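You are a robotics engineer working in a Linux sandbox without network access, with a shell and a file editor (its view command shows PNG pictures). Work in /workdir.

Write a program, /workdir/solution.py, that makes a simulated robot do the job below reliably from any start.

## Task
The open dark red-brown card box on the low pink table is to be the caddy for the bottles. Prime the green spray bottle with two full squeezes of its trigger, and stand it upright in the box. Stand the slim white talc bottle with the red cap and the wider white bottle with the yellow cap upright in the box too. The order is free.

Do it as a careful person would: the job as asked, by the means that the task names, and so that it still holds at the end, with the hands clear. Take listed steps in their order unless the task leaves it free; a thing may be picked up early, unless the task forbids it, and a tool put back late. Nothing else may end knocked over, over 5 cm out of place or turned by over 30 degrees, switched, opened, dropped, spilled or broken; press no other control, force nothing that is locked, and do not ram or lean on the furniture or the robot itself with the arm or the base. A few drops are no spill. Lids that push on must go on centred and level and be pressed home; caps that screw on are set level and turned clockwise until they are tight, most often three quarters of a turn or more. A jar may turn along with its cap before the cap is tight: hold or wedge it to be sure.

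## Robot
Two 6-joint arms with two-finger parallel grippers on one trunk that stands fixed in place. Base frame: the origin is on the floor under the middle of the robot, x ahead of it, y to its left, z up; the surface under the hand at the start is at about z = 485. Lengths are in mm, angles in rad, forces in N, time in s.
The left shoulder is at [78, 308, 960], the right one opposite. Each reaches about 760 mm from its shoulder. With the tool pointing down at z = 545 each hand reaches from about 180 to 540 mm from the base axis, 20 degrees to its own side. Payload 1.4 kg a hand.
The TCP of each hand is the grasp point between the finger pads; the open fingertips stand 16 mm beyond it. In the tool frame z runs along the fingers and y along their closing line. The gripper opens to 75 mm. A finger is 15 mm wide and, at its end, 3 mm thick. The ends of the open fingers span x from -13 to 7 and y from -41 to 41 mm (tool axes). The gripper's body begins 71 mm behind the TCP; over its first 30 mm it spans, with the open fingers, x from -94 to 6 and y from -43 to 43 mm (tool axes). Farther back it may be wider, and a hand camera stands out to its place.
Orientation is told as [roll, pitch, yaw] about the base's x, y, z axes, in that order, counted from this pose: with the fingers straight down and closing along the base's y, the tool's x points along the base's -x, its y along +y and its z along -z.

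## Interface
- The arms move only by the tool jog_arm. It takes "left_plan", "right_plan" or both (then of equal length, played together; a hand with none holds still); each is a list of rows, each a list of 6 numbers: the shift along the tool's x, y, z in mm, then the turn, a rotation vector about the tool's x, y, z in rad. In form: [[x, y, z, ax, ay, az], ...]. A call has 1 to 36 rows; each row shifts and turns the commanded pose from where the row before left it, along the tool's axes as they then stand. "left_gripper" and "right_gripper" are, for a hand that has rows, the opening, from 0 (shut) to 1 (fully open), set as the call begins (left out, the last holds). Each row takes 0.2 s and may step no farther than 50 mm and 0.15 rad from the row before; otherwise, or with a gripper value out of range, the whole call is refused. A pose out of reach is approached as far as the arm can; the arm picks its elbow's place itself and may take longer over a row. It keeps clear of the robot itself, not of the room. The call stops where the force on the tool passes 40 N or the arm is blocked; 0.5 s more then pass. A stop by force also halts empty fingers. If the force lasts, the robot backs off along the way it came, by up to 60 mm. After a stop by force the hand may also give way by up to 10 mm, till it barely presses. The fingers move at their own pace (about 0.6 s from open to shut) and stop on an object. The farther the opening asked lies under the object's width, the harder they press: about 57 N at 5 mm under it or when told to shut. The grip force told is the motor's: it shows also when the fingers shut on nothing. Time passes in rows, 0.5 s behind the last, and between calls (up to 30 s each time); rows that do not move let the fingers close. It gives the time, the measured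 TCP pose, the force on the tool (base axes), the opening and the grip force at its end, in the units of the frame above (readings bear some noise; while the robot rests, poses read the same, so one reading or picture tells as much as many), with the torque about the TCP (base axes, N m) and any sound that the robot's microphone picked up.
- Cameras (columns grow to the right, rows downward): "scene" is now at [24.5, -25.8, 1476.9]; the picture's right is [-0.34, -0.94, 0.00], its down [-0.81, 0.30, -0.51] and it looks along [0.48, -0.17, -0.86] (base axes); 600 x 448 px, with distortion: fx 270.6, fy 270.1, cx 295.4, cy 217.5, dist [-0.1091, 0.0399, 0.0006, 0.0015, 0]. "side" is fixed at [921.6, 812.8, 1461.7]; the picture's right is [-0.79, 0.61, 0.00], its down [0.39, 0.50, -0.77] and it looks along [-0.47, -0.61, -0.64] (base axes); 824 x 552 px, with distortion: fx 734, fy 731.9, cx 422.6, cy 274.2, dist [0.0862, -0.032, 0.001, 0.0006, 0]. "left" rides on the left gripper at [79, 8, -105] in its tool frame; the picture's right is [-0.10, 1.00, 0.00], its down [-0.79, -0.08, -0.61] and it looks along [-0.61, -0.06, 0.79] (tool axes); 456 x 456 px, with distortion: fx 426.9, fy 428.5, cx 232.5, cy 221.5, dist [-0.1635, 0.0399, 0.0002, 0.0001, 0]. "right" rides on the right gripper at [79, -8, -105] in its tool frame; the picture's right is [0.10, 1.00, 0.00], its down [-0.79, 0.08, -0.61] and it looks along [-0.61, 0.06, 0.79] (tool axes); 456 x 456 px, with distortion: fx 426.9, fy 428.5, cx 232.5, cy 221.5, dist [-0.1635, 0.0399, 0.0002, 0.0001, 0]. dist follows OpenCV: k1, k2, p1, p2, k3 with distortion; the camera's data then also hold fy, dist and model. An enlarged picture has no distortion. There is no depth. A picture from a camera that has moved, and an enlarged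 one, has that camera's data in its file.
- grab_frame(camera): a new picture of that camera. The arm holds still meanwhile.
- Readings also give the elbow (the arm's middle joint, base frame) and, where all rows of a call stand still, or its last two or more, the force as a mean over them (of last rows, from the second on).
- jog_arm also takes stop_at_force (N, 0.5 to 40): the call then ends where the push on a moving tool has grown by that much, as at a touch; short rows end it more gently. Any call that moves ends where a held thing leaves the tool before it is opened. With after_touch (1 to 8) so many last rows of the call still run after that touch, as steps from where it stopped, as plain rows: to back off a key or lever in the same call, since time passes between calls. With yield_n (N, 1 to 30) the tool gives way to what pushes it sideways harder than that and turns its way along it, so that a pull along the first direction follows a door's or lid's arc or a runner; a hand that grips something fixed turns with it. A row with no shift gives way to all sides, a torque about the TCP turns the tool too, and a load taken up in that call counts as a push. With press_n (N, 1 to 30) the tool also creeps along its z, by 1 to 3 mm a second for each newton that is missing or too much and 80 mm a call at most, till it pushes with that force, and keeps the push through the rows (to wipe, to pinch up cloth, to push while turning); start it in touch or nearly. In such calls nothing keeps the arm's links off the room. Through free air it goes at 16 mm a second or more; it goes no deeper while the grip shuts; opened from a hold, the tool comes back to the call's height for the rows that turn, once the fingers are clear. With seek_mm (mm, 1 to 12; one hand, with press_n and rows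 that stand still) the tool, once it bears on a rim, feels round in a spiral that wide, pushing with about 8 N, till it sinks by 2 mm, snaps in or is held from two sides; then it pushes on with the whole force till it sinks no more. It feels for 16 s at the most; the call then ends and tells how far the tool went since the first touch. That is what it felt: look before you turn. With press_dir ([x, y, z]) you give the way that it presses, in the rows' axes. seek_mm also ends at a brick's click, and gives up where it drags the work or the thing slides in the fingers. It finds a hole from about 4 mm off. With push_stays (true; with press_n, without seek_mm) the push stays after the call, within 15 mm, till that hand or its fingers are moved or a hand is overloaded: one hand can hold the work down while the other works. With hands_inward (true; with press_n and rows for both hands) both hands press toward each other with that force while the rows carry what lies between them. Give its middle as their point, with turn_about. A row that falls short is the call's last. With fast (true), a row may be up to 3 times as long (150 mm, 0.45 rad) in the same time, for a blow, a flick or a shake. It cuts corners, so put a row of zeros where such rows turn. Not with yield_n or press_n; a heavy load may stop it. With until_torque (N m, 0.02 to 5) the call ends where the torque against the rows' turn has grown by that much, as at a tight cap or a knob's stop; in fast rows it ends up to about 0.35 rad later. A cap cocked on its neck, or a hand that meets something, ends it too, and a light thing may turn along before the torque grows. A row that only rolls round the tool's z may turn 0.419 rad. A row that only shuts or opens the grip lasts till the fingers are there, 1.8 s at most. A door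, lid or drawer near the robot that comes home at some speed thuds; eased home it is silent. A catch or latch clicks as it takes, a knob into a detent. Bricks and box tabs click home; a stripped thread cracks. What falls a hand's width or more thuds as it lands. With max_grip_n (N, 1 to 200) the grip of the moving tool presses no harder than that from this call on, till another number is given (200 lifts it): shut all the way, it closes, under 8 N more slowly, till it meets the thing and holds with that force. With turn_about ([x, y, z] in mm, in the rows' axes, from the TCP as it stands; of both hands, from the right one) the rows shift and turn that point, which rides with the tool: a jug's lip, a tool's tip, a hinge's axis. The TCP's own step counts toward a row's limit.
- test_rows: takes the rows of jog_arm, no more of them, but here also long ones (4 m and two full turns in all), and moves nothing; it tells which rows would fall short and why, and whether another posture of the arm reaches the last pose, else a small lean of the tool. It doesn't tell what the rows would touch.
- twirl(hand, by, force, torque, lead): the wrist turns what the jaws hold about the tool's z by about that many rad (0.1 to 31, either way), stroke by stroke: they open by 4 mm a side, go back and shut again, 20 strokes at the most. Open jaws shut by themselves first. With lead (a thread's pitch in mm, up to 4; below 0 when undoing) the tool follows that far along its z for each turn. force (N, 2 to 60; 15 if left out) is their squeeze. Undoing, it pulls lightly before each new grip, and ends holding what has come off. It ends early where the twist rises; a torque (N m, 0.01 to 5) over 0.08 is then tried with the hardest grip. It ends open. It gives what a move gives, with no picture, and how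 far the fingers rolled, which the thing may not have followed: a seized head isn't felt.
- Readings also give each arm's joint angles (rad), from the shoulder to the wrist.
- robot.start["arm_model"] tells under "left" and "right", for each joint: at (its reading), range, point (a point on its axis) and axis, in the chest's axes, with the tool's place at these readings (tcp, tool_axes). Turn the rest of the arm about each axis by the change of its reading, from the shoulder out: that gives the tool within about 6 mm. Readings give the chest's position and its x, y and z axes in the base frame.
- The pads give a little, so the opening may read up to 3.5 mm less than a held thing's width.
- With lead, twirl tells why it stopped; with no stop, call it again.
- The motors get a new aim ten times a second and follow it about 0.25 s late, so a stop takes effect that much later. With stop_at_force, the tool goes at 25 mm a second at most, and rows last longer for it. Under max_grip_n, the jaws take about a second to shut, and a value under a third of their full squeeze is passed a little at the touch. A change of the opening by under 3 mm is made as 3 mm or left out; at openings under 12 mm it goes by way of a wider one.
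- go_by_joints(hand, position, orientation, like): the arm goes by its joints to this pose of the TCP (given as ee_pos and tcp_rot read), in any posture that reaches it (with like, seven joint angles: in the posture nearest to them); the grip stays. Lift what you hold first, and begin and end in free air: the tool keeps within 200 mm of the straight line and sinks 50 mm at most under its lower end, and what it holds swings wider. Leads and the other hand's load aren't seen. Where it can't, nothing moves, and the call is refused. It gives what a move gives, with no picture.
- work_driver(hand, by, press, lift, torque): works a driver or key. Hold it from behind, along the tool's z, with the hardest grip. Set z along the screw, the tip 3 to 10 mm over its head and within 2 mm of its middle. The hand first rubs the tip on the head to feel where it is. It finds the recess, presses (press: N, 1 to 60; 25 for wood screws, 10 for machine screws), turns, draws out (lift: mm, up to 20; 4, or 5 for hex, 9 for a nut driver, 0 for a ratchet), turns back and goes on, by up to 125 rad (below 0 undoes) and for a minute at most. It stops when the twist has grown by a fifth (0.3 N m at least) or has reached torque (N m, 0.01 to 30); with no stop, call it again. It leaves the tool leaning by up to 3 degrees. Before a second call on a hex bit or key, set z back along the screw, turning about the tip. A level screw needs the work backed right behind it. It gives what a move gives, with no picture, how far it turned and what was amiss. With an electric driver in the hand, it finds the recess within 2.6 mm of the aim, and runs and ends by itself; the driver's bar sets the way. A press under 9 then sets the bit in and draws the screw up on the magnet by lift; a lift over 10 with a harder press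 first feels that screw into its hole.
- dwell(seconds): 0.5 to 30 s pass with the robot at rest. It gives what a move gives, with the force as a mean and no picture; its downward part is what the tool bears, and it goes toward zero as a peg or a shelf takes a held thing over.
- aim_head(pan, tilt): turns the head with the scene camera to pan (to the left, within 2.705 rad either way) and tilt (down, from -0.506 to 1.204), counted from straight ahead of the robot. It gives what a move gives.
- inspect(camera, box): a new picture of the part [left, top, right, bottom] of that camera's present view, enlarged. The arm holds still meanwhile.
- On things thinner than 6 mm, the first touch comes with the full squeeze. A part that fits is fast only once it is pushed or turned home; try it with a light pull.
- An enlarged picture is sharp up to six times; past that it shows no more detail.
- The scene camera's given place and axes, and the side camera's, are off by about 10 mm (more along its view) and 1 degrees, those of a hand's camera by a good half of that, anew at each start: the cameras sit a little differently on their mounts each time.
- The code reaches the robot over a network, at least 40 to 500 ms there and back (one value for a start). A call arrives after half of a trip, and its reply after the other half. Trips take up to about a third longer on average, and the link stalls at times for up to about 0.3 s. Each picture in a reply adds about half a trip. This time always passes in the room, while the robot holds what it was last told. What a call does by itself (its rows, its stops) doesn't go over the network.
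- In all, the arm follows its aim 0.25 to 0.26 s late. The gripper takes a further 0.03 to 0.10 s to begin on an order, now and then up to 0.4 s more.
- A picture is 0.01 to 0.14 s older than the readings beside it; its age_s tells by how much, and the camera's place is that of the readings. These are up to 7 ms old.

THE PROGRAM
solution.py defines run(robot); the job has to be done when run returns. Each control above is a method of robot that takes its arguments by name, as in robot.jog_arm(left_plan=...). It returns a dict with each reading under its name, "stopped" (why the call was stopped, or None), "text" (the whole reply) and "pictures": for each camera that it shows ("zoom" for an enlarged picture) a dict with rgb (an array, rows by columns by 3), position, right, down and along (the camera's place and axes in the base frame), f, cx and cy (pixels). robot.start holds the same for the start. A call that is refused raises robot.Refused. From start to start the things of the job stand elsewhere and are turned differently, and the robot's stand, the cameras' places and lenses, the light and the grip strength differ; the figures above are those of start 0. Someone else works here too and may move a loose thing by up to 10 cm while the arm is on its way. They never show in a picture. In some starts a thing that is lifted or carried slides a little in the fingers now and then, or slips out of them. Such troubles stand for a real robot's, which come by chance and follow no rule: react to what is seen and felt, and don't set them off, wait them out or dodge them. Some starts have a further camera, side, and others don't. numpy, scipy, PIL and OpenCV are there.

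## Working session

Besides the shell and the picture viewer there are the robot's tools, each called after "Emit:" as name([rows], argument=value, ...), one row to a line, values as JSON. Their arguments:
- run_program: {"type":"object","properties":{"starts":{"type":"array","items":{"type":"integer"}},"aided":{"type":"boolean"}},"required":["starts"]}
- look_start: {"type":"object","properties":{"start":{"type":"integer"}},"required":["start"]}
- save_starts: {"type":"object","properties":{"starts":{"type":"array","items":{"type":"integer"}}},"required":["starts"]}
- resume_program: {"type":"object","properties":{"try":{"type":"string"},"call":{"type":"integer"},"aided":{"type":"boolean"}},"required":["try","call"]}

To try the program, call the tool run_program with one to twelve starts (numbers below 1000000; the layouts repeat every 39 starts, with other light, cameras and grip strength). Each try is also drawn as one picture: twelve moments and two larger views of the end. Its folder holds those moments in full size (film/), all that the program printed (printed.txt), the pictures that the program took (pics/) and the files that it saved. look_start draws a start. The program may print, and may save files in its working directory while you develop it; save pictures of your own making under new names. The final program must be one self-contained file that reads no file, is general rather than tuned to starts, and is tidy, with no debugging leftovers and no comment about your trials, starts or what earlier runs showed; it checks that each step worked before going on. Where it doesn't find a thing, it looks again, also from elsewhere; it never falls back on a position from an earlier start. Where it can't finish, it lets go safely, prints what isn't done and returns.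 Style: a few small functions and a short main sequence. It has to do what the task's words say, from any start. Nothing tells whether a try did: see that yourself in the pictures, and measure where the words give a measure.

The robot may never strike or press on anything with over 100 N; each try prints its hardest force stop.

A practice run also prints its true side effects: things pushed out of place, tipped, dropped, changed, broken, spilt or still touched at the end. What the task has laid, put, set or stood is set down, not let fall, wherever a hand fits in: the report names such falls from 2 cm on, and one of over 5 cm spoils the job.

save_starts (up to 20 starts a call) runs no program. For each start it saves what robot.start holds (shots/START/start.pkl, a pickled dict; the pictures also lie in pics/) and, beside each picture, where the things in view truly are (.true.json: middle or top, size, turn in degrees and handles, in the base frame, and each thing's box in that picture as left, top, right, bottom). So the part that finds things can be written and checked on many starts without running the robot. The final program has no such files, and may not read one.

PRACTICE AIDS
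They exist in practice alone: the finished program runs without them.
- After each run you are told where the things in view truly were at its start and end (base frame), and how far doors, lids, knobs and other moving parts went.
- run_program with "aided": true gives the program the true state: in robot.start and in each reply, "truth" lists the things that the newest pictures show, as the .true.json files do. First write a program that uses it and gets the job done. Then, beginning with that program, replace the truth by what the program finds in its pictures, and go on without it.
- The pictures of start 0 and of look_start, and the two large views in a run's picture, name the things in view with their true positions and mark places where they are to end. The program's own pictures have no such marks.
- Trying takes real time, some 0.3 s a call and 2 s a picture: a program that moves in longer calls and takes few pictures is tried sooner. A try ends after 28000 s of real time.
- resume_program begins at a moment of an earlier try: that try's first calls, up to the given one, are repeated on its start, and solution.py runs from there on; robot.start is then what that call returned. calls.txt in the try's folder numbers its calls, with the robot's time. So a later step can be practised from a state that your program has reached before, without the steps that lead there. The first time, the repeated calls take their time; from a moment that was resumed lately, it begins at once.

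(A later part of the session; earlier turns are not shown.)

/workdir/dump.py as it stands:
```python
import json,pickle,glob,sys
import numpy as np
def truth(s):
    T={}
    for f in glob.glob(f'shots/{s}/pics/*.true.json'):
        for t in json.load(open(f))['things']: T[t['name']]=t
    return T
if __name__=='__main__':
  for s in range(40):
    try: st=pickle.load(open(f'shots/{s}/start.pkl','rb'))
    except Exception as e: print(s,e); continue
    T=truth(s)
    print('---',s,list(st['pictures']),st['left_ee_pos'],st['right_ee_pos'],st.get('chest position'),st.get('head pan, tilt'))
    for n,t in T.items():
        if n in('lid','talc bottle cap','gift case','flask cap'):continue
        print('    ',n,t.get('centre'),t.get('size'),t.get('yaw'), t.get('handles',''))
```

```bash
cd /workdir; for s in 140 251 190; do echo == $s; grep -E "TROUBLE|STOPPED|STEP|ABS" runs/033_start$s/log.txt | cut -c1-190 | head -40; done
```

```text
== 140
  31    66 STEP 3s stow wide r t15 h-7 z78
  71   125 ABS wide r t15 h-13 z81 [ 0.1 -2.2]
  79   138 STEP 2s stow talc r t15 h97 z85
 121   209 ABS talc r t15 h-63 z88 [-0.6 -1.1]
 130   225 STEP 2s prime spray l t-75 h-113 z166 askew 0
 134   232 TROUBLE the spray bottle is out of reach that way
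 146   252 STEP 3s shift spray l t0 h-19 z206 askew 0
 177   295 ABS spray l t-0 h35 z203 [ 0.6 -6.9]
 185   308 STEP 1s prime spray r t78 h51 z152 askew 0
 204   340 TROUBLE the spray bottle is out of reach that way
 216   367 STEP 1s prime spray r t78 h54 z152 askew 0
 223   384 TROUBLE the spray bottle is out of reach that way
 233   409 STEP 1s prime spray r t78 h53 z152 askew 0
 239   426 TROUBLE the spray bottle is out of reach that way
 249   451 STEP 1s prime spray r t78 h53 z152 askew 0
 255   467 TROUBLE the spray bottle is out of reach that way
 265   492 STEP 2s shift spray r t15 h-36 z205 askew 0
 298   533 ABS spray r t16 h-22 z207 [-3.7 -5.3]
 306   546 STEP 1s prime spray l t78 h-47 z152 askew 0
 331   592 STEP 1s stow spray r t15 h-24 z205 askew 0
 373   648 ABS spray r t16 h25 z219 [ 2.5 -1.3]
 381   660 STEP 0s None
== 251
  23    49 STEP 64s stow wide r t60 h19 z123
  74   159 ABS wide r t67 h-31 z124 [7.8 0.1]
  84   178 STEP 9s stow talc r t40 h-12 z83
 121   232 ABS talc r t40 h-27 z87 [ 7.2 -2.4]
 130   248 STEP 2s prime spray l t78 h41 z152 askew 0
 167   307 STEP 2s stow spray r t70 h37 z201 askew -44
 174   324 TROUBLE the spray bottle is out of reach that way
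 186   348 STEP 2s stow spray r t70 h37 z201 askew -44
 192   366 TROUBLE the spray bottle is out of reach that way
 204   390 STEP 2s stow spray r t70 h37 z201 askew -44
 210   408 TROUBLE the spray bottle is out of reach that way
 222   433 STEP 2s stow spray r t70 h37 z201 askew -44
 228   450 TROUBLE the spray bottle is out of reach that way
 240   474 STEP 2s stow spray r t70 h37 z201 askew -44
 246   492 TROUBLE the spray bottle is out of reach that way
 258   516 STEP 2s stow spray r t67 h-9 z147 askew 0
 275   549 STOPPED stopped in row 22 (right hand): the arm was blocked; the commanded pose is now the measure [('left', [300.1, 430.2, 916.9], 75.0), ('right', [600.8, 39.8, 651.8], 31.9)] [
 276   551 TROUBLE the right arm was stopped: stopped in row 22 (right hand): the arm was blocked; the commanded pose is now the measured one
 295   580 ABS spray r t69 h-31 z147 [ 4.2 -2.7]
 309   607 STEP 2s shift spray r t40 h31 z203 askew -28
 340   653 ABS spray r t40 h-3 z199 [-5.2 -2.2]
 348   668 STEP 1s stow spray r t60 h0 z202 askew 0
 383   718 ABS spray r t59 h-36 z202 [ 7.7 14.1]
 392   735 STEP 0s None
== 190
  26    53 STEP 95s stow wide r t40 h-10 z76
  64   139 ABS wide r t40 h-57 z79 [1.9 0.6]
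  73   156 STEP 10s stow talc r t30 h-89 z84
 115   230 ABS talc r t31 h-27 z88 [ 3.3 -2.2]
 124   246 STEP 3s prime spray l t78 h23 z152 askew 0
 143   278 TROUBLE the spray bottle is out of reach that way
 158   312 STEP 2s prime spray l t78 h24 z152 askew 0
 169   340 TROUBLE the spray bottle is out of reach that way
 184   375 STEP 2s prime spray l t78 h24 z152 askew 0
 195   404 TROUBLE the spray bottle is out of reach that way
 210   438 STEP 2s shift spray r t70 h27 z201 askew -28
 244   484 ABS spray r t69 h53 z199 [-4.7 -0. ]
 253   505 STEP 1s prime spray r t78 h-34 z152 askew 0
 275   545 STEP 1s stow spray r t60 h53 z202 askew 0
 309   600 ABS spray r t60 h-42 z203 [ 2.7 -5.4]
 317   616 STEP 0s None
```

```bash
cd /workdir; sed -n '/^ 185 /,/^ 265 /p' runs/033_start140/log.txt | cut -c1-210; echo; sed -n '/^ 167 /,/^ 210 /p' runs/033_start251/log.txt | cut -c1-210;  echo; sed -n '/^ 124 /,/^ 195 /p' runs/033_start190/log.txt | cut -c1-210
```

```text
 185   308 map 39 |box [ 553. -289.] err [24.3 -9.1] yaw 0 |posy [ 284. -346.] err [20.6 -8.9] |wide [ 514. -261.] err [ 28.3 -10.8] |talc [ 509. -339.] err [ 26.3 -11.9] |spray [464.  14.] err [21.  -0.7] yaw 
 185   308 STEP 1s prime spray r t78 h51 z152 askew 0
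 185   308   way r None r t-0 h8 z325 [419. -28.] room [85, 84, 84]  0.1s
 187   315  sight 40 r spray  q 0.53 m 0.8 s 0.7 [ 1.4  0.8 -3.2] [-0.4 -0.7 -0.8] E [ 0.5 -0.7 -0.5  0.6 -1.4 -0.6] [18.3 -5.7 -2.6] err [20.9 -0.4] yaw -0
 187   315   way r None r t78 h61 z172 [448. -91.] room [87, 82, 27]  0.1s
 191   325  sight 41 r spray  q 0.50 m 1.2 s 1.7 [ 4.7 -1.3 -0.9] [ 0.1 -1.1  1.6] E [ 0.4 -0.6 -0.3  0.5 -1.5 -0. ] [16.1 -3.6 -0.4] err [21.3 -0.7] yaw 1
 194   328  sight 42 r spray  q 0.50 m 2.9 s 1.9 [-1.2  2.1  1.2] [-0.2  0.4  3.1] E [ 0.  -0.6 -0.2  0.4 -1.8 -0.1] [13.8 -1.8 -0.5] err [21.2 -0.6] yaw 4
 197   332  at [-0.   0.6  0. ]
 201   336  grip 47.3 26.0 trig 20.0
 204   340  sight 45 r spray  q 0.56 m 1.9 s 1.6 [-8.1 -6.4 -0.5] [-0.1 -0.3  5.9] E [-0.1 -0.6 -0.2  0.4 -1.8  0. ] [15.3  0.2 -0.4] err [23.2 -1. ] yaw 5
 204   340 TROUBLE the spray bottle is out of reach that way
 204   340   way r None r t-0 h24 z435 [ 330. -420.] room [12, 63, 88]  0.1s
 209   353   way r None r t-20 h103 z226 [ 551. -280.] room [89, 73, 66]  0.1s
 212   361  sight 46 r box  q 0.75 m 0.4 s 0.3 [-4.3  2.2  4. ] [-0.6 -0.4 -0.4] E [-0.2 -0.4 -0.2  0.3 -1.1 -0.4] [21.6 -4.7 -1.5] err [24.1 -9. ] yaw -0
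 212   361   way r None r t-0 h8 z325 [410. -34.] room [60, 55, 84]  0.1s
 216   367  sight 47 r spray  q 0.53 m 0.3 s 0.8 [ 0.5  1.2 -2.7] [-0.1 -0.1  0.2] E [-0.2 -0.5 -0.3  0.4 -0.9 -0.4] [21.8 -5.5 -0.2] err [25.8 -3.9] yaw -2
 216   367 pin 48 spray (array([461.,   6.]), 'err [25.8 -3.9] yaw -2')
 216   367 map 49 |box [ 553. -289.] err [24.1 -9. ] yaw -0 |posy [ 283. -346.] err [20.3 -9.4] |wide [ 514. -261.] err [ 28.  -10.8] |talc [ 509. -339.] err [ 26.3 -12. ] |spray [461.   6.] err [25.8 -3.9] yaw
 216   367 STEP 1s prime spray r t78 h54 z152 askew 0
 216   367   way r None r t-0 h8 z325 [416. -36.] room [89, 84, 84]  0.1s
 218   373  sight 50 r spray  q 0.55 m 0.6 s 0.7 [ 2.9 -2.3 -1.4] [-0.3 -0.7 -0.2] E [-0.2 -0.5 -0.3  0.6 -0.6 -0.5] [21.2 -5.1  0.4] err [26.  -4.1] yaw -2
 218   373   way r None r t78 h64 z172 [ 449. -100.] room [89, 84, 17]  0.1s
 223   384  sight 51 r spray  q 0.53 m 1.4 s 1.7 [-0.1 -1.5  3. ] [ 0.4 -0.6  6.5] E [-0.2 -0.5 -0.4  0.9 -0.9 -0.2] [20.9 -3.5 -0.7] err [26.1 -5.6] yaw 4
 223   384 TROUBLE the spray bottle is out of reach that way
 223   384   way r None r t-0 h24 z435 [ 330. -420.] room [21, 54, 82]  0.1s
 227   396   way r None r t-20 h103 z226 [ 551. -280.] room [81, 73, 66]  0.1s
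 230   404  sight 52 r box  q 0.77 m 0.1 s 0.3 [-2.  -0.1  2.2] [ 0.1 -0.  -0.6] E [-0.2 -0.3 -0.4  0.6 -1.  -0.6] [22.4 -3.7 -1.7] err [24. -9.] yaw -0
 230   404   way r None r t-0 h8 z325 [411. -33.] room [63, 55, 84]  0.1s
 233   409  sight 53 r spray  q 0.55 m 0.4 s 0.8 [ 1.   0.9 -3. ] [-0.3 -0.4 -0. ] E [-0.2 -0.5 -0.5  0.8 -0.6 -0.6] [22.8 -5.1 -0.3] err [25.4 -1.6] yaw -2
 233   409 pin 54 spray (array([461.,   9.]), 'err [25.4 -1.6] yaw -2')
 233   409 map 55 |box [ 553. -289.] err [24. -9.] yaw -0 |posy [ 283. -346.] err [20.  -8.8] |wide [ 514. -261.] err [ 28.3 -10.9] |talc [ 510. -339.] err [ 26.6 -12. ] |spray [461.   9.] err [25.4 -1.6] yaw -
 233   409 STEP 1s prime spray r t78 h53 z152 askew 0
 233   409   way r None r t-0 h8 z325 [415. -34.] room [82, 82, 84]  0.1s
 235   415  sight 56 r spray  q 0.53 m 0.2 s 0.7 [-0.3 -1.6 -1. ] [-0.2 -0.2  0.3] E [-0.2 -0.5 -0.5  0.8 -0.5 -0.5] [23.2 -4.3  0.1] err [25.3 -1.8] yaw -2
 235   415   way r None r t78 h64 z172 [449. -98.] room [89, 85, 18]  0.1s
 239   426  sight 57 r spray  q 0.54 m 2.0 s 1.8 [ 3.9 -4.7  3. ] [ 0.5 -0.6  7.3] E [-0.2 -0.4 -0.6  1.1 -0.9 -0.2] [21.9 -1.7 -0.6] err [27.6 -5.3] yaw 6
 239   426 TROUBLE the spray bottle is out of reach that way
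 239   426   way r None r t-0 h24 z435 [ 330. -420.] room [20, 54, 81]  0.1s
 243   437   way r None r t-20 h103 z226 [ 551. -280.] room [81, 73, 66]  0.1s
 246   446  sight 58 r box  q 0.78 m 0.1 s 0.3 [-1.6  3.3  1.9] [ 0.4  0.  -0.2] E [-0.2 -0.3 -0.5  0.8 -1.3 -0.4] [23.3 -2.4 -1.7] err [24. -9.] yaw -0
 246   446   way r None r t-0 h8 z325 [411. -33.] room [66, 55, 84]  0.1s
 249   451  sight 59 r spray  q 0.52 m 0.4 s 0.8 [ 4.9 -2.1 -2.9] [-0.4  0.1 -1.3] E [-0.2 -0.4 -0.6  0.8 -1.1 -0.4] [21.9 -3.6 -0.6] err [25.4 -2.1] yaw -2
 249   451 pin 60 spray (array([461.,   8.]), 'err [25.4 -2.1] yaw -2')
 249   451 map 61 |box [ 553. -289.] err [24. -9.] yaw -0 |posy [ 284. -346.] err [20.6 -9.3] |wide [ 514. -261.] err [ 28.4 -10.8] |talc [ 509. -339.] err [ 26.3 -11.9] |spray [461.   8.] err [25.4 -2.1] yaw -
 249   451 STEP 1s prime spray r t78 h53 z152 askew 0
 249   451   way r None r t-0 h8 z325 [416. -34.] room [85, 84, 84]  0.1s
 251   457  sight 62 r spray  q 0.53 m 0.3 s 0.7 [ 2.1 -3.  -1. ] [-0.4 -0.3 -0.2] E [-0.2 -0.4 -0.7  0.8 -0.8 -0.5] [20.9 -2.8 -0.3] err [25.6 -2.3] yaw -2
 251   457   way r None r t78 h64 z172 [449. -98.] room [90, 84, 18]  0.1s
 255   467  sight 63 r spray  q 0.54 m 1.8 s 1.8 [ 2.5 -0.9  1.7] [ 0.1 -0.4  7.5] E [-0.2 -0.3 -0.7  1.  -1.  -0.3] [19.8 -1.6 -0.7] err [27.1 -3.6] yaw 6
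 255   467 TROUBLE the spray bottle is out of reach that way
 255   467   way r None r t-0 h24 z435 [ 330. -420.] room [20, 54, 83]  0.1s
 259   479   way r None r t-20 h103 z226 [ 551. -280.] room [84, 73, 66]  0.1s
 262   487  sight 64 r box  q 0.76 m 0.1 s 0.3 [-2.3  2.7  1.9] [ 0.2  0.  -0.4] E [-0.3 -0.2 -0.6  0.7 -1.1 -0.5] [21.7 -3.3 -1.6] err [24.1 -9. ] yaw -0
 262   487   way r None r t-0 h8 z325 [411. -33.] room [66, 55, 84]  0.1s
 265   492  sight 65 r spray  q 0.54 m 0.5 s 0.8 [ 5.4 -2.  -3. ] [-0.5 -0.5 -1.5] E [-0.3 -0.3 -0.8  0.9 -0.7 -0.6] [21.7 -4.8 -0.3] err [24.6 -2.2] yaw -2

 167   307 map 37 |box [ 711. -157.] err [29.7 -6.5] yaw -1 |spray [664.  55.] err [31.1 -1. ] yaw -2 |posy [ 438. -288.] err [19.3 -8.6] |wide [ 732. -215.] err [ 35.5 -10.9] |talc [ 658. -167.] err [32.4 -8. 
 167   307 STEP 2s stow spray r t70 h37 z201 askew -44
 167   307   way r None r t30 h-60 z218 [512. -43.] room [78, 72, 103]  0.1s
 170   316  sight 38 r box  q 0.88 m 1.7 s 1.0 [ 1.9 -1.6 -0. ] [-0.3 -0.9  0.2] E [-0.3 -0.4 -0.2  1.9 -1.3 -3.1] [26.5  2.9 -2.6] err [29.3 -6.5] yaw -1
 170   316   way r None r t30 h-1 z241 [570.   5.] room [100, 68, 69]  0.1s
 172   320  sight 39 r spray  q 0.57 m 1.5 s 1.2 [-1.6 -3.5 -1.1] [-1.   1.   1.3] E [-0.4 -0.4 -0.2  1.4 -1.3 -2.8] [25.3  5.4 -3.1] err [31.1 -1.3] yaw -1
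 172   320   way r None r t70 h45 z179 [621. -53.] room [68, 31, 31]  0.1s
 174   324  sight 40 r spray  q 0.52 m 3.8 s 2.1 [ 3.1 12.5  0.2] [0.1 0.7 2.3] E [-0.9 -0.2 -0.2  1.  -1.5 -3.1] [18.7  0.5 -1.9] err [31.8  0.1] yaw 1
 174   324 TROUBLE the spray bottle is out of reach that way
 174   324   way r None r t-0 h24 z435 [ 330. -420.] room [25, 78, 83]  0.1s
 180   336   way r None r t30 h-60 z218 [512. -43.] room [82, 73, 103]  0.1s
 183   343  sight 41 r box  q 0.89 m 0.6 s 1.1 [-2.1 -8.4  1.4] [ 0.2 -0.9 -0.4] E [-0.8 -0.2 -0.3  1.7 -1.1 -3.7] [24.9  6.7 -1.1] err [29.6 -6.7] yaw -1
 183   343   way r None r t20 h-1 z284 [544.  -6.] room [99, 80, 92]  0.1s
 186   348  sight 42 r spray  q 0.63 m 0.5 s 1.1 [-1.6 -4.9 -0.6] [-0.6  0.8 -0.2] E [-0.9 -0.2 -0.3  1.3 -1.  -4. ] [23.7  6.3 -1.6] err [30.7 -4.5] yaw -2
 186   348 pin 43 spray (array([664.,  52.]), 'err [30.7 -4.5] yaw -2')
 186   348 map 44 |box [ 711. -158.] err [29.6 -6.7] yaw -1 |spray [664.  52.] err [30.7 -4.5] yaw -2 |posy [ 438. -287.] err [19.1 -8.3] |wide [ 731. -215.] err [ 35.4 -10.9] |talc [ 659. -167.] err [32.5 -8.1
 186   348 STEP 2s stow spray r t70 h37 z201 askew -44
 186   348   way r None r t30 h-60 z218 [512. -43.] room [91, 80, 101]  0.1s
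 188   358  sight 45 r box  q 0.89 m 0.2 s 1.0 [1.3 2.4 0.6] [ 0.2 -0.4  0.1] E [-1.  -0.2 -0.2  1.6 -0.9 -4.1] [24.5  6.  -1.1] err [29.5 -6.6] yaw -1
 188   358   way r None r t30 h-1 z241 [570.   1.] room [100, 67, 69]  0.1s
 190   362  sight 46 r spray  q 0.56 m 0.9 s 1.2 [ 0.8 -1.1  0.2] [-0.6  0.5  1.5] E [-1.  -0.2 -0.3  1.5 -1.  -3.7] [23.   7.3 -1.6] err [31.  -4.6] yaw -0
 190   362   way r None r t70 h45 z179 [622. -56.] room [69, 29, 29]  0.1s
 192   366  sight 47 r spray  q 0.51 m 3.0 s 2.1 [ 3.3 11.3  0.5] [-0.2  0.2  2. ] E [-1.5 -0.  -0.2  1.2 -1.1 -3.7] [17.5  2.7 -0.6] err [31.6 -3.3] yaw 1
 192   366 TROUBLE the spray bottle is out of reach that way
 192   366   way r None r t-0 h24 z435 [ 330. -420.] room [26, 79, 84]  0.1s
 198   378   way r None r t30 h-60 z218 [512. -43.] room [84, 71, 102]  0.1s
 201   385  sight 48 r box  q 0.89 m 0.5 s 1.1 [ -4.8 -12.3  -0.2] [ 0.2 -0.2 -0.5] E [-1.3 -0.  -0.3  1.2 -1.  -4.4] [22.  11.3 -0.6] err [29.6 -6.8] yaw -1
 201   385   way r None r t20 h-2 z284 [544.  -3.] room [95, 79, 90]  0.1s
 204   390  sight 49 r spray  q 0.62 m 0.3 s 1.2 [ 1.5  0.9 -1.1] [-0.7  0.5 -0.1] E [-1.3 -0.  -0.3  0.9 -0.8 -4.6] [20.7 10.1 -0.7] err [31.8 -3.5] yaw -2
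 204   390 pin 50 spray (array([665.,  53.]), 'err [31.8 -3.5] yaw -2')
 204   390 map 51 |box [ 711. -158.] err [29.6 -6.8] yaw -1 |spray [665.  53.] err [31.8 -3.5] yaw -2 |posy [ 438. -287.] err [19.  -8.2] |wide [ 731. -215.] err [ 35.4 -11. ] |talc [ 659. -167.] err [32.6 -7.8
 204   390 STEP 2s stow spray r t70 h37 z201 askew -44
 204   390   way r None r t30 h-60 z218 [512. -43.] room [92, 82, 102]  0.1s
 206   400  sight 52 r box  q 0.90 m 0.2 s 1.0 [1.4 3.6 0.4] [ 0.3 -0.3  0.3] E [-1.4 -0.  -0.3  1.3 -0.9 -4.6] [21.4  9.6 -0.2] err [29.6 -6.6] yaw -1
 206   400   way r None r t30 h-1 z241 [571.   2.] room [101, 67, 69]  0.1s
 208   404  sight 53 r spray  q 0.54 m 1.4 s 1.2 [ 0.2 -2.9 -0.8] [-0.9  0.6  1.7] E [-1.5 -0.1 -0.3  1.1 -0.8 -4.1] [20.  11.8 -0.5] err [32.1 -3.8] yaw -0
 208   404   way r None r t70 h45 z179 [623. -56.] room [68, 31, 31]  0.1s
 210   408  sight 54 r spray  q 0.52 m 2.9 s 2.1 [ 3.2 11.7  2.4] [-0.1 -0.4  1.8] E [-1.9  0.2 -0.3  1.1 -1.  -3.9] [15.7  6.4 -0.1] err [32.6 -2.4] yaw 1

 124   246 map 27 |box [ 614. -211.] err [-12.6 -11. ] yaw -0 |spray [593.  91.] err [-9.1 -4.7] yaw -0 |posy [ 389. -278.] err [-16.2 -12.1] |flask [ 203. -227.] err [-14.3  -8.2] |wide [ 587. -250.] err [ -4.
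 124   246 STEP 3s prime spray l t78 h23 z152 askew 0
 124   246   way l None l t20 h8 z258 [509. 110.] room [84, 73, 54]  0.1s
 127   255  sight 28 l spray  q 0.54 m 1.8 s 0.8 [-2.7  3.   2. ] [-0.4  1.4 -0.5] E [-0.4 -0.2  0.1  1.3  0.5  1.1] [-5.5 -0.5  1.6] err [-9.5 -4.1] yaw -0
 127   255   way l None l t78 h27 z172 [487.  77.] room [51, 57, 54]  0.2s
 132   264  sight 29 l spray  q 0.51 m 1.8 s 1.6 [ 2.9 -0.4  0.9] [ 0.8  1.1 -2.1] E [-0.4 -0.2 -0.1  1.1  1.2  0.4] [-9.3 -2.2 -0.4] err [-9.3 -4. ] yaw -2
 135   268  sight 30 l spray  q 0.51 m 0.8 s 1.9 [0.1 2.5 1.4] [-0.   0.4 -1.1] E [-0.4 -0.2 -0.2  1.2  1.5  0.3] [-9.5 -4.9 -1.5] err [-9.4 -3.2] yaw -2
 136   270  at [ 1.1  0.2 -1.6]
 140   274  grip 46.0 28.1 trig 20.0
 143   278  sight 33 l spray  q 0.52 m 1.3 s 1.6 [-0.3 -4.5 -0.5] [ 0.2  1.1 -4.1] E [-0.3 -0.2 -0.3  1.   1.7  0.3] [-10.3  -4.7  -2.8] err [-9.5 -5.7] yaw -5
 143   278 TROUBLE the spray bottle is out of reach that way
 143   278   way l None l t-0 h-24 z435 [330. 420.] room [60, 74, 93]  0.1s
 148   288   way l None l t30 h20 z247 [381. -76.] room [95, 73, 63]  0.1s
 151   296  sight 34 l box  q 0.69 m 0.7 s 1.3 [ 8.1  2.6 -2.8] [-0.7 -0.1  1.7] E [-0.5 -0.5 -0.4  1.8  1.4  1.5] [-12.9  -4.6  -0.3] err [-12.4 -11.1] yaw 0
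 151   296   way l None l t-0 h-24 z435 [330. 420.] room [67, 75, 88]  0.1s
 154   306   way r None r t30 h-8 z233 [485.  30.] room [99, 71, 67]  0.2s
 158   312  sight 35 r spray  q 0.55 m 0.4 s 1.6 [ 2.3  1.2 -1.8] [-0.3  0.9 -0.5] E [ 0.3 -1.  -0.3 -3.2 -1.6 -1.7] [-35.5 -11.9 -11.8] err [-8.7 -3.9] yaw 2
 158   312 pin 36 spray (array([593.,  90.]), 'err [-8.7 -3.9] yaw 2')
 158   312 map 37 |box [ 615. -211.] err [-12.4 -11.1] yaw 0 |spray [593.  90.] err [-8.7 -3.9] yaw 2 |posy [ 389. -278.] err [-15.8 -12.1] |flask [ 203. -227.] err [-14.3  -8.2] |wide [ 586. -250.] err [ -4.7 
 158   312 STEP 2s prime spray l t78 h24 z152 askew 0
 158   312   way r None r t-0 h24 z435 [ 330. -420.] room [68, 61, 99]  0.1s
 161   325   way l None l t20 h8 z258 [510. 110.] room [88, 73, 54]  0.1s
 164   331  sight 38 l spray  q 0.54 m 2.0 s 0.8 [-4.8 -2.7  2.7] [ 0.6  0.4 -1.9] E [-0.5 -0.3 -0.4  1.2  1.6  1. ] [-11.1  -2.2  -1.8] err [-9.6 -4.3] yaw 0
 164   331   way l None l t78 h27 z172 [487.  77.] room [49, 60, 57]  0.3s
 169   340  sight 39 l spray  q 0.51 m 1.1 s 1.6 [-1.7 -0.2 -0.2] [ 0.5  1.1 -4. ] E [-0.5 -0.3 -0.6  1.1  1.8  0.7] [-11.9  -2.3  -3.4] err [-10.9  -4.5] yaw -3
 169   340 TROUBLE the spray bottle is out of reach that way
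 169   340   way l None l t-0 h-24 z435 [330. 420.] room [56, 70, 92]  0.3s
 174   351   way l None l t30 h20 z247 [381. -76.] room [95, 74, 63]  0.1s
 177   359  sight 40 l box  q 0.71 m 0.8 s 1.3 [ 5.6 -2.3  0.4] [-1.2 -0.4 -0.1] E [-0.6 -0.6 -0.7  2.6  2.1  1.1] [-13.   -6.9  -0.6] err [-12.6 -10.9] yaw -0
 177   359   way l None l t-0 h-24 z435 [330. 420.] room [65, 75, 85]  0.1s
 180   368   way r None r t30 h-8 z233 [485.  31.] room [98, 69, 66]  0.1s
 184   375  sight 41 r spray  q 0.54 m 0.2 s 1.6 [-0.5  0.7  0.3] [-0.1  0.4  3. ] E [ 0.3 -1.  -0.2 -3.4 -1.6 -1.7] [-35.8 -11.8 -12.1] err [-9.  -4.3] yaw 2
 184   375 pin 42 spray (array([593.,  90.]), 'err [-9.  -4.3] yaw 2')
 184   375 map 43 |box [ 614. -211.] err [-12.6 -10.9] yaw -0 |spray [593.  90.] err [-9.  -4.3] yaw 2 |posy [ 389. -278.] err [-16.1 -12.1] |flask [ 203. -227.] err [-14.3  -8.2] |wide [ 586. -250.] err [ -4.6
 184   375 STEP 2s prime spray l t78 h24 z152 askew 0
 184   375   way r None r t-0 h24 z435 [ 330. -420.] room [67, 70, 99]  0.2s
 187   389   way l None l t20 h8 z258 [509. 109.] room [81, 73, 54]  0.1s
 190   395  sight 44 l spray  q 0.53 m 2.1 s 0.8 [-4.9 -0.7  3.3] [ 1.   0.4 -1.3] E [-0.6 -0.3 -0.7  1.9  2.   0.7] [-10.7  -4.6  -2.3] err [-10.   -4.4] yaw 1
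 190   395   way l None l t78 h27 z172 [486.  76.] room [50, 59, 56]  0.3s
 195   404  sight 45 l spray  q 0.52 m 1.5 s 1.7 [ 0.2 -1.3 -1. ] [ 0.8  1.2 -5.1] E [-0.6 -0.3 -0.8  1.6  2.3  0.3] [-12.2  -4.5  -3.6] err [-10.2  -5.4] yaw -4
```

```bash
cd /workdir; export OMP_NUM_THREADS=1; cat t_plan.py; ls runs/033_start140 | head -20
```

```text
import sys,time
exec(''.join(open(f'src/{n}.py').read() for n in('kin','cam','vis','hand','plan','job')))
import pickle
from dump import truth
np.set_printoptions(suppress=True,linewidth=200,precision=1)
NAMES={'talc':'talc bottle','wide':'micellar water bottle','box':'keepsake box','spray':'water spray bottle','flask':'vacuum flask','posy':'white silk posy'}
def tpose(T,n):
    if NAMES[n] not in T: return tpose(T,'posy')@pose([-99,167,0])
    t=T[NAMES[n]];P=pose([*t['centre'][:2],TABLE],turn(UP*np.radians(t['yaw'])))
    return P@pose([8.3,0,0]) if n=='spray' else P
class R: start=pickle.load(open('shots/0/start.pkl','rb'))
hands=[Hand(R,s) for s in BASE]
def desc(h,T):
    return '%s t%.0f h%.0f z%.0f'%(h.side[0],np.degrees(np.arctan2(-T[2,0],-T[2,2])),np.degrees((np.arctan2(-T[0,1],T[1,1])-np.arctan2(*(T[:3,3]-BASE[h.side])[1::-1])+np.pi)%(2*np.pi)-np.pi),T[2,3]-TABLE)
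def simulate(things,o,rng=None,stowed=(),squeezes=0,spots=None):
    j=Job(R);j.things=things;j.spots=spots or [t[:2,3].copy() for t in things.values()];j.stowed=set(stowed);j.squeezes=squeezes;t0=time.time()
    jit=lambda:np.eye(4) if rng is None else pose([*rng.normal(0,3,2),0],about('z',rng.normal(0,.04)))
    if rng is not None:
        for h in j.hands: h.error=rng.normal(0,1,9)*[.008,.008,.008,.035,.03,.035,12,12,3]
    for it in range(10):
        if not j.left_over(): break
        st=j.next_step()
        if st is None: o+=' FAIL';break
        g=st.grasp;c=j.layout.grasp_cost(st.hand,st.name,g,j.target(st)[None])[0]
        sk=np.degrees(np.arctan2(st.spin[1,0],st.spin[0,0]))
        o+=' |%s %s %s%s%s%s c%.0f'%(st.action,st.name[0],desc(st.hand,j.target(st))[:-4],' NECK' if st.name=='spray' and g.width==28 else '',' a%.0f'%sk if st.name=='spray' and abs(sk)>1 else '',' V' if j.verge>130 else '',c)
        if st.action=='prime': j.squeezes=2
        else:
            T=st.place if st.action=='shift' else things['box']@st.place
            o+='/%.0f'%j.layout.grasp_cost(st.hand,st.name,g,spun(T,SPINS[st.name])@g.pose).min()
            things[st.name]=T@jit();j.note(st.name,things[st.name])
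            if st.action=='stow': j.stowed.add(st.name)
    print(o,'%.0fs'%(time.time()-t0),flush=True)
if __name__=='__main__':
  for s in eval(sys.argv[1]):
    T=truth(s%39);simulate({n:tpose(T,n) for n in NAMES},'%2d'%s,np.random.default_rng(s))
calls.txt
film
film.png
lead.txt
log.txt
n03.pkl
n14.pkl
n25.pkl
n29.pkl
n30.pkl
n39.pkl
n48.pkl
n49.pkl
n54.pkl
n55.pkl
n60.pkl
n61.pkl
n66.pkl
n67.pkl
n76.pkl
```

```bash
cd /workdir; cat src/cam.py src/vis.py
```

```text
# ---------------------------------------------------------------- pictures

class View:
    """A picture without distortion, with its camera's pose and its colours measured against the table's."""

    def __init__(self, picture):
        self.K = np.array([[picture["f"], 0, picture["cx"]], [0, picture.get("fy", picture["f"]), picture["cy"]], [0, 0, 1]])
        self.rgb = np.ascontiguousarray(picture["rgb"])
        if "dist" in picture:
            self.rgb = cv2.undistort(self.rgb, self.K, np.asarray(picture["dist"], float))
        axes = np.array([picture["right"], picture["down"], picture["along"]]).T
        self.pose = pose(picture["position"], Rotation.from_matrix(axes).as_matrix())
        image = cv2.GaussianBlur(self.rgb.astype(np.float32), (0, 0), 1.0) + 2
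        r, g, b = np.moveaxis(image * 150 / table_colour(image), -1, 0)
        red, blue = np.log(r / g), np.log(b / g)
        tones = np.log(cv2.GaussianBlur(self.rgb.astype(np.float32), (0, 0), 0.8) + 15)
        self.grey, self.tones = g, tones @ np.float32([[0.3, 1.2, 0], [0.5, -1.2, -1], [0.2, 0, 1]])
        self.hidden = np.pad(np.zeros(np.array(g.shape) - 10, np.uint8), 5, constant_values=1)
        self.masks = {name: mask.astype(np.uint8) for name, mask in {
            "red": (red > 0.5) & (r - g > 48) & (blue > -0.25),
            "yellow": (red > -0.2) & (red < 0.26) & (blue < -0.55) & (g > 50),
            "orange": (red > 0.24) & (red < 1.0) & (blue < -0.6) & (r > 85),
            "green": (red < -0.35) & (blue < -0.15) & (g > 15),
            "maroon": (red + blue > 0.17) & (blue > -0.1) & (r - g < 48) & (g < 100),
            "salmon": (red > 0.18) & (red < 0.6) & (blue < -0.06) & (blue > -0.45) & (r > 55),
            "leaf": (red + blue < -0.08) & (red > -0.45) & (red < 0.02) & (blue > -0.6),
            "white": (np.abs(red) < 0.2) & (np.abs(blue) < 0.25) & (g > 35),
            "pale": (np.abs(red) < 0.15) & (np.abs(blue) < 0.15) & (g > 65),
        }.items()}

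    def project(self, points):
        local = (points - self.pose[:3, 3]) @ self.pose[:3, :3]
        return local[..., :2] / np.maximum(local[..., 2:], 15) * self.K.diagonal()[:2] + self.K[:2, 2]

    def ray(self, pixel):
        return self.pose[:3, :3] @ np.linalg.solve(self.K, [pixel[0], pixel[1], 1])

    def at_height(self, pixel, z):
        ray = self.ray(pixel)
        return self.pose[:3, 3] + ray * (z - self.pose[2, 3]) / min(ray[2], -1e-3)

    def depth(self, point):
        return dot(point - self.pose[:3, 3], self.pose[:3, 2])

    def hide(self, *parts):
        """Leave out of account what lies behind these convex parts."""
        for corners in parts:
            self.hidden |= grow(fill(np.zeros_like(self.hidden), self, corners), 7)


def table_colour(image):
    """The pinkest of the picture's bright, nearly grey colours."""
    pixels = image[::4, ::4].reshape(-1, 3)
    red, blue = np.log(pixels[:, ::2] / pixels[:, 1:2]).T
    pale = (pixels[:, 1] > 0.6 * np.percentile(pixels[:, 1], 90)) & (np.abs(red) < 0.3) & (np.abs(blue) < 0.25)
    if pale.sum() < 100:
        return np.array([155.0, 143.0, 143.0])
    pink = (red + blue)[pale]
    return np.median(pixels[pale][pink >= np.percentile(pink, 65)], 0)


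def grow(mask, radius):
    return cv2.dilate(mask, cv2.getStructuringElement(cv2.MORPH_ELLIPSE, (2 * int(radius) + 1,) * 2))


def rings(*levels):
    """Corner points of a round convex part, from (height, radius) or (height, half length, half width)."""
    a = np.linspace(0, 2 * np.pi, 24, endpoint=False)
    return np.vstack([np.c_[r[0] * np.cos(a), r[-1] * np.sin(a), z + 0 * a] for z, *r in levels])


def slab(half_width, *outline):
    return np.array([[x, y, z] for x, z in outline for y in (-half_width, half_width)], float)


# Each thing as convex parts with their colours; the first part is the one by which it is spotted.
SHAPES = {
    "talc": [("red", rings((90, 15), (108.5, 15), (110, 13.5))), ("white", rings((0, 14), (2, 15), (90, 15)))],
    "wide": [("yellow", rings((118, 14), (134, 14), (136, 12))), ("white", rings((110, 11), (118, 11))),
             ("white", rings((0, 22), (3, 24), (84, 24), (94, 21), (110, 11)))],
    "box": [("maroon", slab(82.5, (-75, 0), (75, 0), (75, 50), (-75, 50)))],
    "flask": [("salmon", rings((0, 31), (185, 32))), ("white", rings((185, 32), (202, 30), (230, 30), (234, 27)))],
    "spray": [("green", rings((0, 37, 23), (4, 40.5, 26), (78, 40.5, 26), (95, 36, 24), (138, 13.3, 13.3))),
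              ("green", rings((138, 13.3), (161, 13.3))),
              ("orange", rings((161, 16.3), (180, 16.3))), ("orange", rings((180, 10.5), (192, 10.5))),
              ("orange", slab(6, (-41, 201), (-32, 199), (-38.5, 175), (-46, 176))),
              ("orange", slab(6, (-46, 176), (-38.5, 175), (-38, 155), (-43.5, 155))),
              ("orange", slab(7, (-57.5, 206), (-43.5, 206), (-43.5, 220), (-57.5, 220))),
              ("white", slab(11, (-43.5, 202), (-17, 197), (-17, 225), (-43.5, 225))),
              ("white", slab(11, (-17, 197), (15, 189), (15, 225), (-17, 225))),
              ("white", slab(11, (15, 189), (35, 181), (40.5, 186), (36, 212), (22, 225), (15, 225)))],
}
TITLES = {"talc": "talc bottle", "wide": "wide bottle", "spray": "spray bottle", "box": "box"}
LYING_HEIGHT = {"talc": 15, "wide": 24, "spray": 26}
BOTTLES, ROUND = ("wide", "talc", "spray"), ("talc", "wide", "flask")
LEAST_MATCH, CLEAR_MATCH, PLUMB = 0.3, 0.44, 0.98
FINGER = np.array([[-26, 37.5, -10], [-15.5, 37.5, 3], [-4.3, 37.5, 14], [5.5, 37.5, 14.5], [5.5, 39, 15],
                   [5.5, 40.4, 15], [5.5, 42.8, 1], [5.5, 45.2, -11], [5.5, 49, -20]])
JAW = np.vstack([FINGER, [[-80, 37.5, -71], [5.5, 37.5, -71], [5.5, 62, -71]]])
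PALM, PLATE = slab(60, (-94, -71), (6, -71), (-94, -90), (6, -90)), slab(410, (-100, 893), (150, 893))

Fit = namedtuple("Fit", "pose move spread match")


def centre_of(T, name):
    return apply(T, np.vstack([part for _, part in SHAPES[name]])).mean(0)


def upright(T):
    return T[2, 2] > PLUMB


def outline(view, corners):
    """Those corners of a convex part that lie on its outline, in their order."""
    return corners[cv2.convexHull(view.project(corners).astype(np.float32), returnPoints=False)[:, 0]]


def fill(image, view, corners, value=1):
    return cv2.fillConvexPoly(image, view.project(outline(view, corners)).round().astype(np.int32), int(value))


def paint(view, name, T):
    """For each pixel, the number of the thing's colour that should show there."""
    labels = np.zeros_like(view.hidden)
    for colour, part in sorted(SHAPES[name], key=lambda entry: -norm(apply(T, entry[1]).mean(0) - view.pose[:3, 3])):
        fill(labels, view, apply(T, part), 1 + list(view.masks).index(colour))
    return labels


def sample(image, pixels):
    pixels = pixels.astype(np.float32)
    return cv2.remap(image, pixels[..., 0], pixels[..., 1], cv2.INTER_LINEAR, borderMode=cv2.BORDER_REPLICATE)


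def rim(view, name, T):
    """Points on the visible outlines of the thing's colours, with their normals in the picture and their colours."""
    points, normals, colours = [], [], []
    for colour, part in SHAPES[name]:
        corners = outline(view, apply(T, part))
        sides = np.roll(view.project(corners), -1, 0) - view.project(corners)
        ends = np.r_[0, norm(sides, axis=1).cumsum()]
        side, share = np.divmod(np.interp(np.arange(0, ends[-1], 3), ends, np.arange(len(ends))), 1)
        side = side.astype(int) % len(sides)
        points.append(corners[side] + share[:, None] * (np.roll(corners, -1, 0) - corners)[side])
        normals.append(sides[side, ::-1] * [1, -1] / (norm(sides[side], axis=1, keepdims=True) + 1e-9))
        colours += [list(view.masks).index(colour)] * len(side)
    points, normals, colours = np.vstack(points), np.vstack(normals), np.array(colours)
    pixels, labels = view.project(points), paint(view, name, T)
    inner, outer = ((pixels + way * normals).round().astype(int).clip(0, np.array(labels.shape[::-1]) - 1).T[::-1] for way in (-2, 2))
    shown = (labels[tuple(inner)] == colours + 1) & (labels[tuple(outer)] != colours + 1) & (view.hidden[tuple(outer)] == 0)
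    return points[shown], normals[shown], colours[shown]


def edges(view, pixels, normals, colours, steps):
    """For each rim point and each step along its normal, how much it looks like the edge of that colour."""
    def across(image, way, aside=0):
        return sample(image, (pixels + aside * normals[:, ::-1] * [1, -1])[:, None] + (steps + way)[:, None] * normals[:, None])

    change = norm(sum(across(view.tones, 1.2, aside) - across(view.tones, -1.2, aside) for aside in (-2, 0, 2)), axis=2) / 3
    peak = change >= np.maximum(np.roll(change, 1, 1), np.roll(change, -1, 1))
    inside, outside = np.zeros((2,) + change.shape)
    for index, (colour, mask) in enumerate(view.masks.items()):
        if (own := colours == index).any():
            inside[own] = np.maximum(across(mask, -2), across(mask, -3.5))[own]
            outside[own] = across(mask, 3)[own] * (colour != "white")
    return peak * change ** 2 / (change ** 2 + 0.06 ** 2) * (0.15 + 0.85 * inside) * (1 - 0.6 * outside)


def align(view, name, T, reach):
    """The shift across the view, by reach at most, at which the thing's colours match best."""
    depth = max(view.depth(centre_of(T, name)), 50)
    pad = int(np.clip(reach * view.K[0, 0] / depth / 2, 1, 110))
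    score, labels = np.zeros((2 * pad + 1,) * 2, np.float32), paint(view, name, T)[::2, ::2]
    for index, (colour, mask) in enumerate(view.masks.items()):
        inside = (labels == index + 1).astype(np.uint8)
        if colour != "white" and inside.any():
            x, y, width, height = cv2.boundingRect(grow(inside, 3))
            template = (2.0 * inside - grow(inside, 3))[y:y + height, x:x + width] / np.sqrt(inside.sum() + 10)
            window = np.pad(mask[::2, ::2], pad)[y:y + height + 2 * pad, x:x + width + 2 * pad]
            score += cv2.matchTemplate(window.astype(np.float32), template.astype(np.float32), cv2.TM_CCORR)
    away = np.linspace(-1, 1, 2 * pad + 1) ** 2
    where = cv2.minMaxLoc((score + 0.01) * (1 - 0.15 * (away + away[:, None])))[3]
    return view.pose[:3, :2] @ (2.0 * (np.array(where) - pad)) * depth / view.K[0, 0]


def fit(view, name, T, spread, shift, rounds=((5, 4, 3), (3, 2, 1.5), (1.5, 1.2, 1.2))):
    """Move the thing until its outline lies on edges of the picture; spread is the covariance of that move.

    Gives the pose, the move (shift and turn about the thing's centre), its covariance and how well it all matches.
    """
    centre, move = centre_of(T, name), np.r_[shift, 0, 0, 0]
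    grain = max(1, 0.6 * view.K[0, 0] / max(view.depth(centre), 50))

    def moved():
        return pose(centre + move[:3], turn(move[3:])) @ pose(-centre) @ T

    for tolerances in grain * np.array(rounds):
        points, normals, colours = rim(view, name, moved())
        if len(points) < 12:
            return Fit(T, move, spread, 0.0)
        pixels, steps, first = view.project(points), np.arange(-4, 4, 0.2) * tolerances[0], move
        evidence = edges(view, pixels, normals, colours, steps)
        white = colours == list(view.masks).index("white")
        share = np.where(white, 1 / (white.sum() + 20), 1 / ((~white).sum() + 20))
        share /= share.sum()
        nudges = [axis for axis in np.eye(3)] + [np.cross(axis, points - centre - move[:3]) for axis in np.eye(3)]
        J = np.stack([dot(view.project(points + 1e-3 * nudge) - pixels, normals) / 1e-3 for nudge in nudges], 1)
        for tolerance in np.repeat(tolerances, 2):
            offsets = steps - (J @ (move - first))[:, None]
            votes = evidence * np.exp(-0.5 * (offsets / tolerance) ** 2)
            weights = min(len(points) / 3, 30) * share / (votes.sum(1) + 0.2) / grain ** 2
            information = J.T @ (J * (weights * votes.sum(1))[:, None]) + inv(spread)
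            move = move + np.linalg.solve(information, J.T @ (weights * dot(votes, offsets)) - np.linalg.solve(spread, move))
    return Fit(moved(), move, inv(information), share @ votes.max(1))


def looseness(name, T, astray):
    """The covariance of the pose of a thing that may be this far astray on the table."""
    lean = 0.003 if name == "box" else 0.02 if upright(T) else 0.1
    return np.diag([astray, astray, 1.5 if upright(T) else 4, lean, lean, min(astray / 100, 0.2)]) ** 2


def merit(found, spread):
    return found.match - found.move @ inv(spread) @ found.move / 200


def track(view, name, T, spread):
    """The fit of a thing that is expected at T, begun there and where its colours are, whichever is better."""
    shifts = np.zeros(3), align(view, name, T, 4 * np.sqrt(spread[:3, :3].diagonal().max()))
    return max((fit(view, name, T, spread, shift) for shift in shifts), key=lambda found: merit(found, spread))


def likelihood(views, name, T):
    """How well these views bear a pose out; one in which it is hidden says nothing either way."""
    spread = looseness(name, T, 8)
    fits = [track(view, name, T, spread) for view in views]
    return 0.2 * upright(T) + sum(merit(found, spread) - 0.4 for found in fits if found.match)


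def leaning(view, name, T):
    """For a bottle that seems to stand at T, a leaning pose that matches the view clearly better, or None."""
    top, standing = apply(T, SHAPES[name][0][1]).mean(0), track(view, name, T, looseness(name, T, 10))
    tipped = pose(top, turn(rings((0, 0.3))[::3])) @ pose(-top) @ standing.pose
    best = max((fit(view, name, seed, looseness(name, seed, 5), np.zeros(3)) for seed in tipped), key=lambda found: found.match)
    return best.pose if not upright(best.pose) and best.match > standing.match + 0.12 else None


def in_work_area(point):
    return 40 < point[0] < 800 and abs(point[1]) < 540


def stances(name):
    """The ways in which the thing can stand, then those of lying and of leaning, with its foot over the origin."""
    yaws = np.radians(np.arange(0, 360, 15))
    yield pose(TABLE * UP, about("z", yaws[:1 if name in ROUND else 12 if name == "box" else None]))
    for leans in ([90], [70, 45]) if name in BOTTLES else ():
        yaw, lean = grid(yaws, np.radians(leans if name in ROUND else np.r_[leans, np.negative(leans)]))
        yield pose(np.outer(TABLE + LYING_HEIGHT[name] * abs(np.sin(lean)), UP), about("z", yaw) @ about("x", lean))


def detect(view, name, choice):
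    """The best fit of the thing in one of these stances anywhere in the view, as far off as its size says, or None."""
    colour, part = SHAPES[name][0]
    count, labels = cv2.connectedComponents(grow(view.masks[colour], 3))
    seeds = []
    for pixels in (np.argwhere((labels == label) & (view.masks[colour] > 0))[:, ::-1] for label in range(1, count)):
        for stance in choice if len(pixels) > 20 else ():
            middle = apply(stance, part).mean(0)
            T = pose(view.at_height(pixels.mean(0), middle[2]) - middle) @ stance
            area = cv2.contourArea(view.project(outline(view, apply(T, part))).astype(np.float32))
            if in_work_area(T[:3, 3]) and 0.12 * area < len(pixels) < 2 * area:
                ray, spread = (T[:3, 3] - view.pose[:3, 3]) * 0.02, looseness(name, T, 30)
                spread[:3, :3] += np.outer(ray, ray)
                shift = align(view, name, T, 30)
                seeds.append((fit(view, name, T, spread, shift, [(3,)]).match, T, spread, shift))
    fits = [fit(view, name, *seed[1:]) for seed in sorted(seeds, key=lambda seed: -seed[0])[:6]]
    return max((found for found in fits if found.match > CLEAR_MATCH and stands_out(view, name, found.pose)),
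               key=lambda found: found.match, default=None)


def stands_out(view, name, T):
    """Whether enough of the thing is in view, with the table or the box round it rather than more of its colour."""
    inside = (paint(view, name, T) > 0).astype(np.uint8)
    border = (grow(inside, 10) > grow(inside, 3)) & (view.hidden == 0)
    hull = view.project(outline(view, apply(T, np.vstack([part for _, part in SHAPES[name]]))))
    return ((inside > view.hidden).sum() > 0.4 * cv2.contourArea(hull.astype(np.float32)) and border.any()
            and (view.masks["pale"] | view.masks["maroon"])[border].mean() > 0.3
            and view.masks[SHAPES[name][0][0]][border].mean() < 0.15)


def spot(view, name):
    """Poses on the table that the thing may have by this view: standing, lying and leaning."""
    for choice in stances(name):
        if found := detect(view, name, choice):
            centre = centre_of(found.pose, name)
            level = view.at_height(view.project(centre), centre[2] - lowest(found.pose, name) + TABLE)
            yield resting(pose(level - centre) @ found.pose, name, TABLE)


def lowest(T, name):
    return min(apply(T, part)[:, 2].min() for _, part in SHAPES[name])


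def resting(T, name, floor):
    """The pose set on a floor, and plumb if it nearly is, about the thing's middle."""
    centre = centre_of(T, name)
    if upright(T):
        T = pose(centre, turn(np.cross(T[:3, 2], UP))) @ pose(-centre) @ T
    return pose((floor - lowest(T, name)) * UP) @ T


def detect_posy(view):
    """The pose of the densest patch of grey-green petals on the table, or None."""
    light = np.log(view.grey)
    busy = np.abs(light - cv2.GaussianBlur(light, (0, 0), 3)).clip(0, 0.25) * view.masks["leaf"]
    scale = view.K[0, 0] / (view.pose[2, 3] - TABLE - 165)
    density = cv2.GaussianBlur(busy, (0, 0), 35 * scale)
    for index in np.argsort(-density[::2, ::2], axis=None)[:3000]:
        row, column = 2 * np.array(np.unravel_index(index, density[::2, ::2].shape))
        if density[row, column] > 0.03 and in_work_area(view.at_height((column, row), TABLE + 165)):
            patch = np.argwhere(cv2.GaussianBlur(busy, (0, 0), 7 * scale) > 0.45 * density[row, column])
            row, column = patch[norm(patch - [row, column], axis=1) < 105 * scale].mean(0)
            return pose(view.at_height((column, row), TABLE + 165) - 165 * UP)
    return None


def edge_directions(image):
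    """For each pixel, twice the angle of the edge there as a vector, which is no longer than 1 for a clear edge."""
    across, down = (np.atleast_3d(cv2.Sobel(image, -1, *order)) for order in ((1, 0), (0, 1)))
    doubled = np.dstack([(across ** 2 - down ** 2).sum(2), (2 * across * down).sum(2)])
    return doubled / (norm(doubled, axis=2, keepdims=True) + 0.25 ** 2)


def finger_edges(view):
    """For each open finger, how well its outline shows at each shift from where the view expects it."""
    maps, seen = [], edge_directions(view.tones)
    for mirror in ([1, -1, 1], [1, 1, 1]):
        drawn = np.zeros(np.array(view.grey.shape) * 4, np.uint8)
        cv2.fillPoly(drawn, [(view.project(FINGER * mirror) * 4 + 1.5).round().astype(np.int32)], 255)
        drawn = cv2.resize(drawn, None, fx=0.25, fy=0.25, interpolation=cv2.INTER_AREA).astype(np.float32) / 1000
        u, v = view.project(FINGER[4] * mirror).round().astype(int)
        template = edge_directions(cv2.GaussianBlur(drawn, (0, 0), 1))[v - 8:v + 55, u - 45:u + 45]
        maps.append(cv2.matchTemplate(seen[v - 58:v + 105, u - 95:u + 95], template, cv2.TM_CCORR))
    return np.array(maps)


def finger_shifts(maps):
    """The two fingers' shifts, which differ little, that the maps bear out best."""
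    maps, best = maps / np.abs(maps).max(), []
    for wider, askew in zip(*grid(np.arange(-32, 33, 2), np.arange(-14, 15, 2))):
        _, score, _, (u, v) = cv2.minMaxLoc(maps[0] + np.roll(maps[1], (-askew, -wider), (0, 1)))
        best.append((score - 0.03 * ((wider / 12) ** 2 + (askew / 5) ** 2), [(u, v), (u + wider, v + askew)]))
    places = np.indices(maps.shape[1:])[::-1]
    near = np.abs(places - np.reshape(max(best)[1], (2, 2, 1, 1))).max(1) <= 4
    weights = near * np.exp(25 * maps.astype(float)) + 1e-12
    return np.einsum("fvu,avu->fa", weights, places) / weights.sum((1, 2))[:, None] - 50


def mount_correction(view, maps):
    """The move of the hand camera, in the tool's frame, that puts both fingertips where the maps show them."""
    tips = FINGER[4] * np.array([[1, -1, 1], [1, 1, 1]])
    seen, origin = view.project(tips) + finger_shifts(maps), view.pose[:3, 3]

    def moved(x):
        return pose(origin + x[:3], turn(x[3:])) @ pose(-origin)

    def errors(x):
        return np.r_[(view.project(apply(inv(moved(x)), tips)) - seen).ravel(), x[:3] / 5, x[3:] / 0.008]

    return moved(least_squares(errors, np.zeros(6)).x)
```

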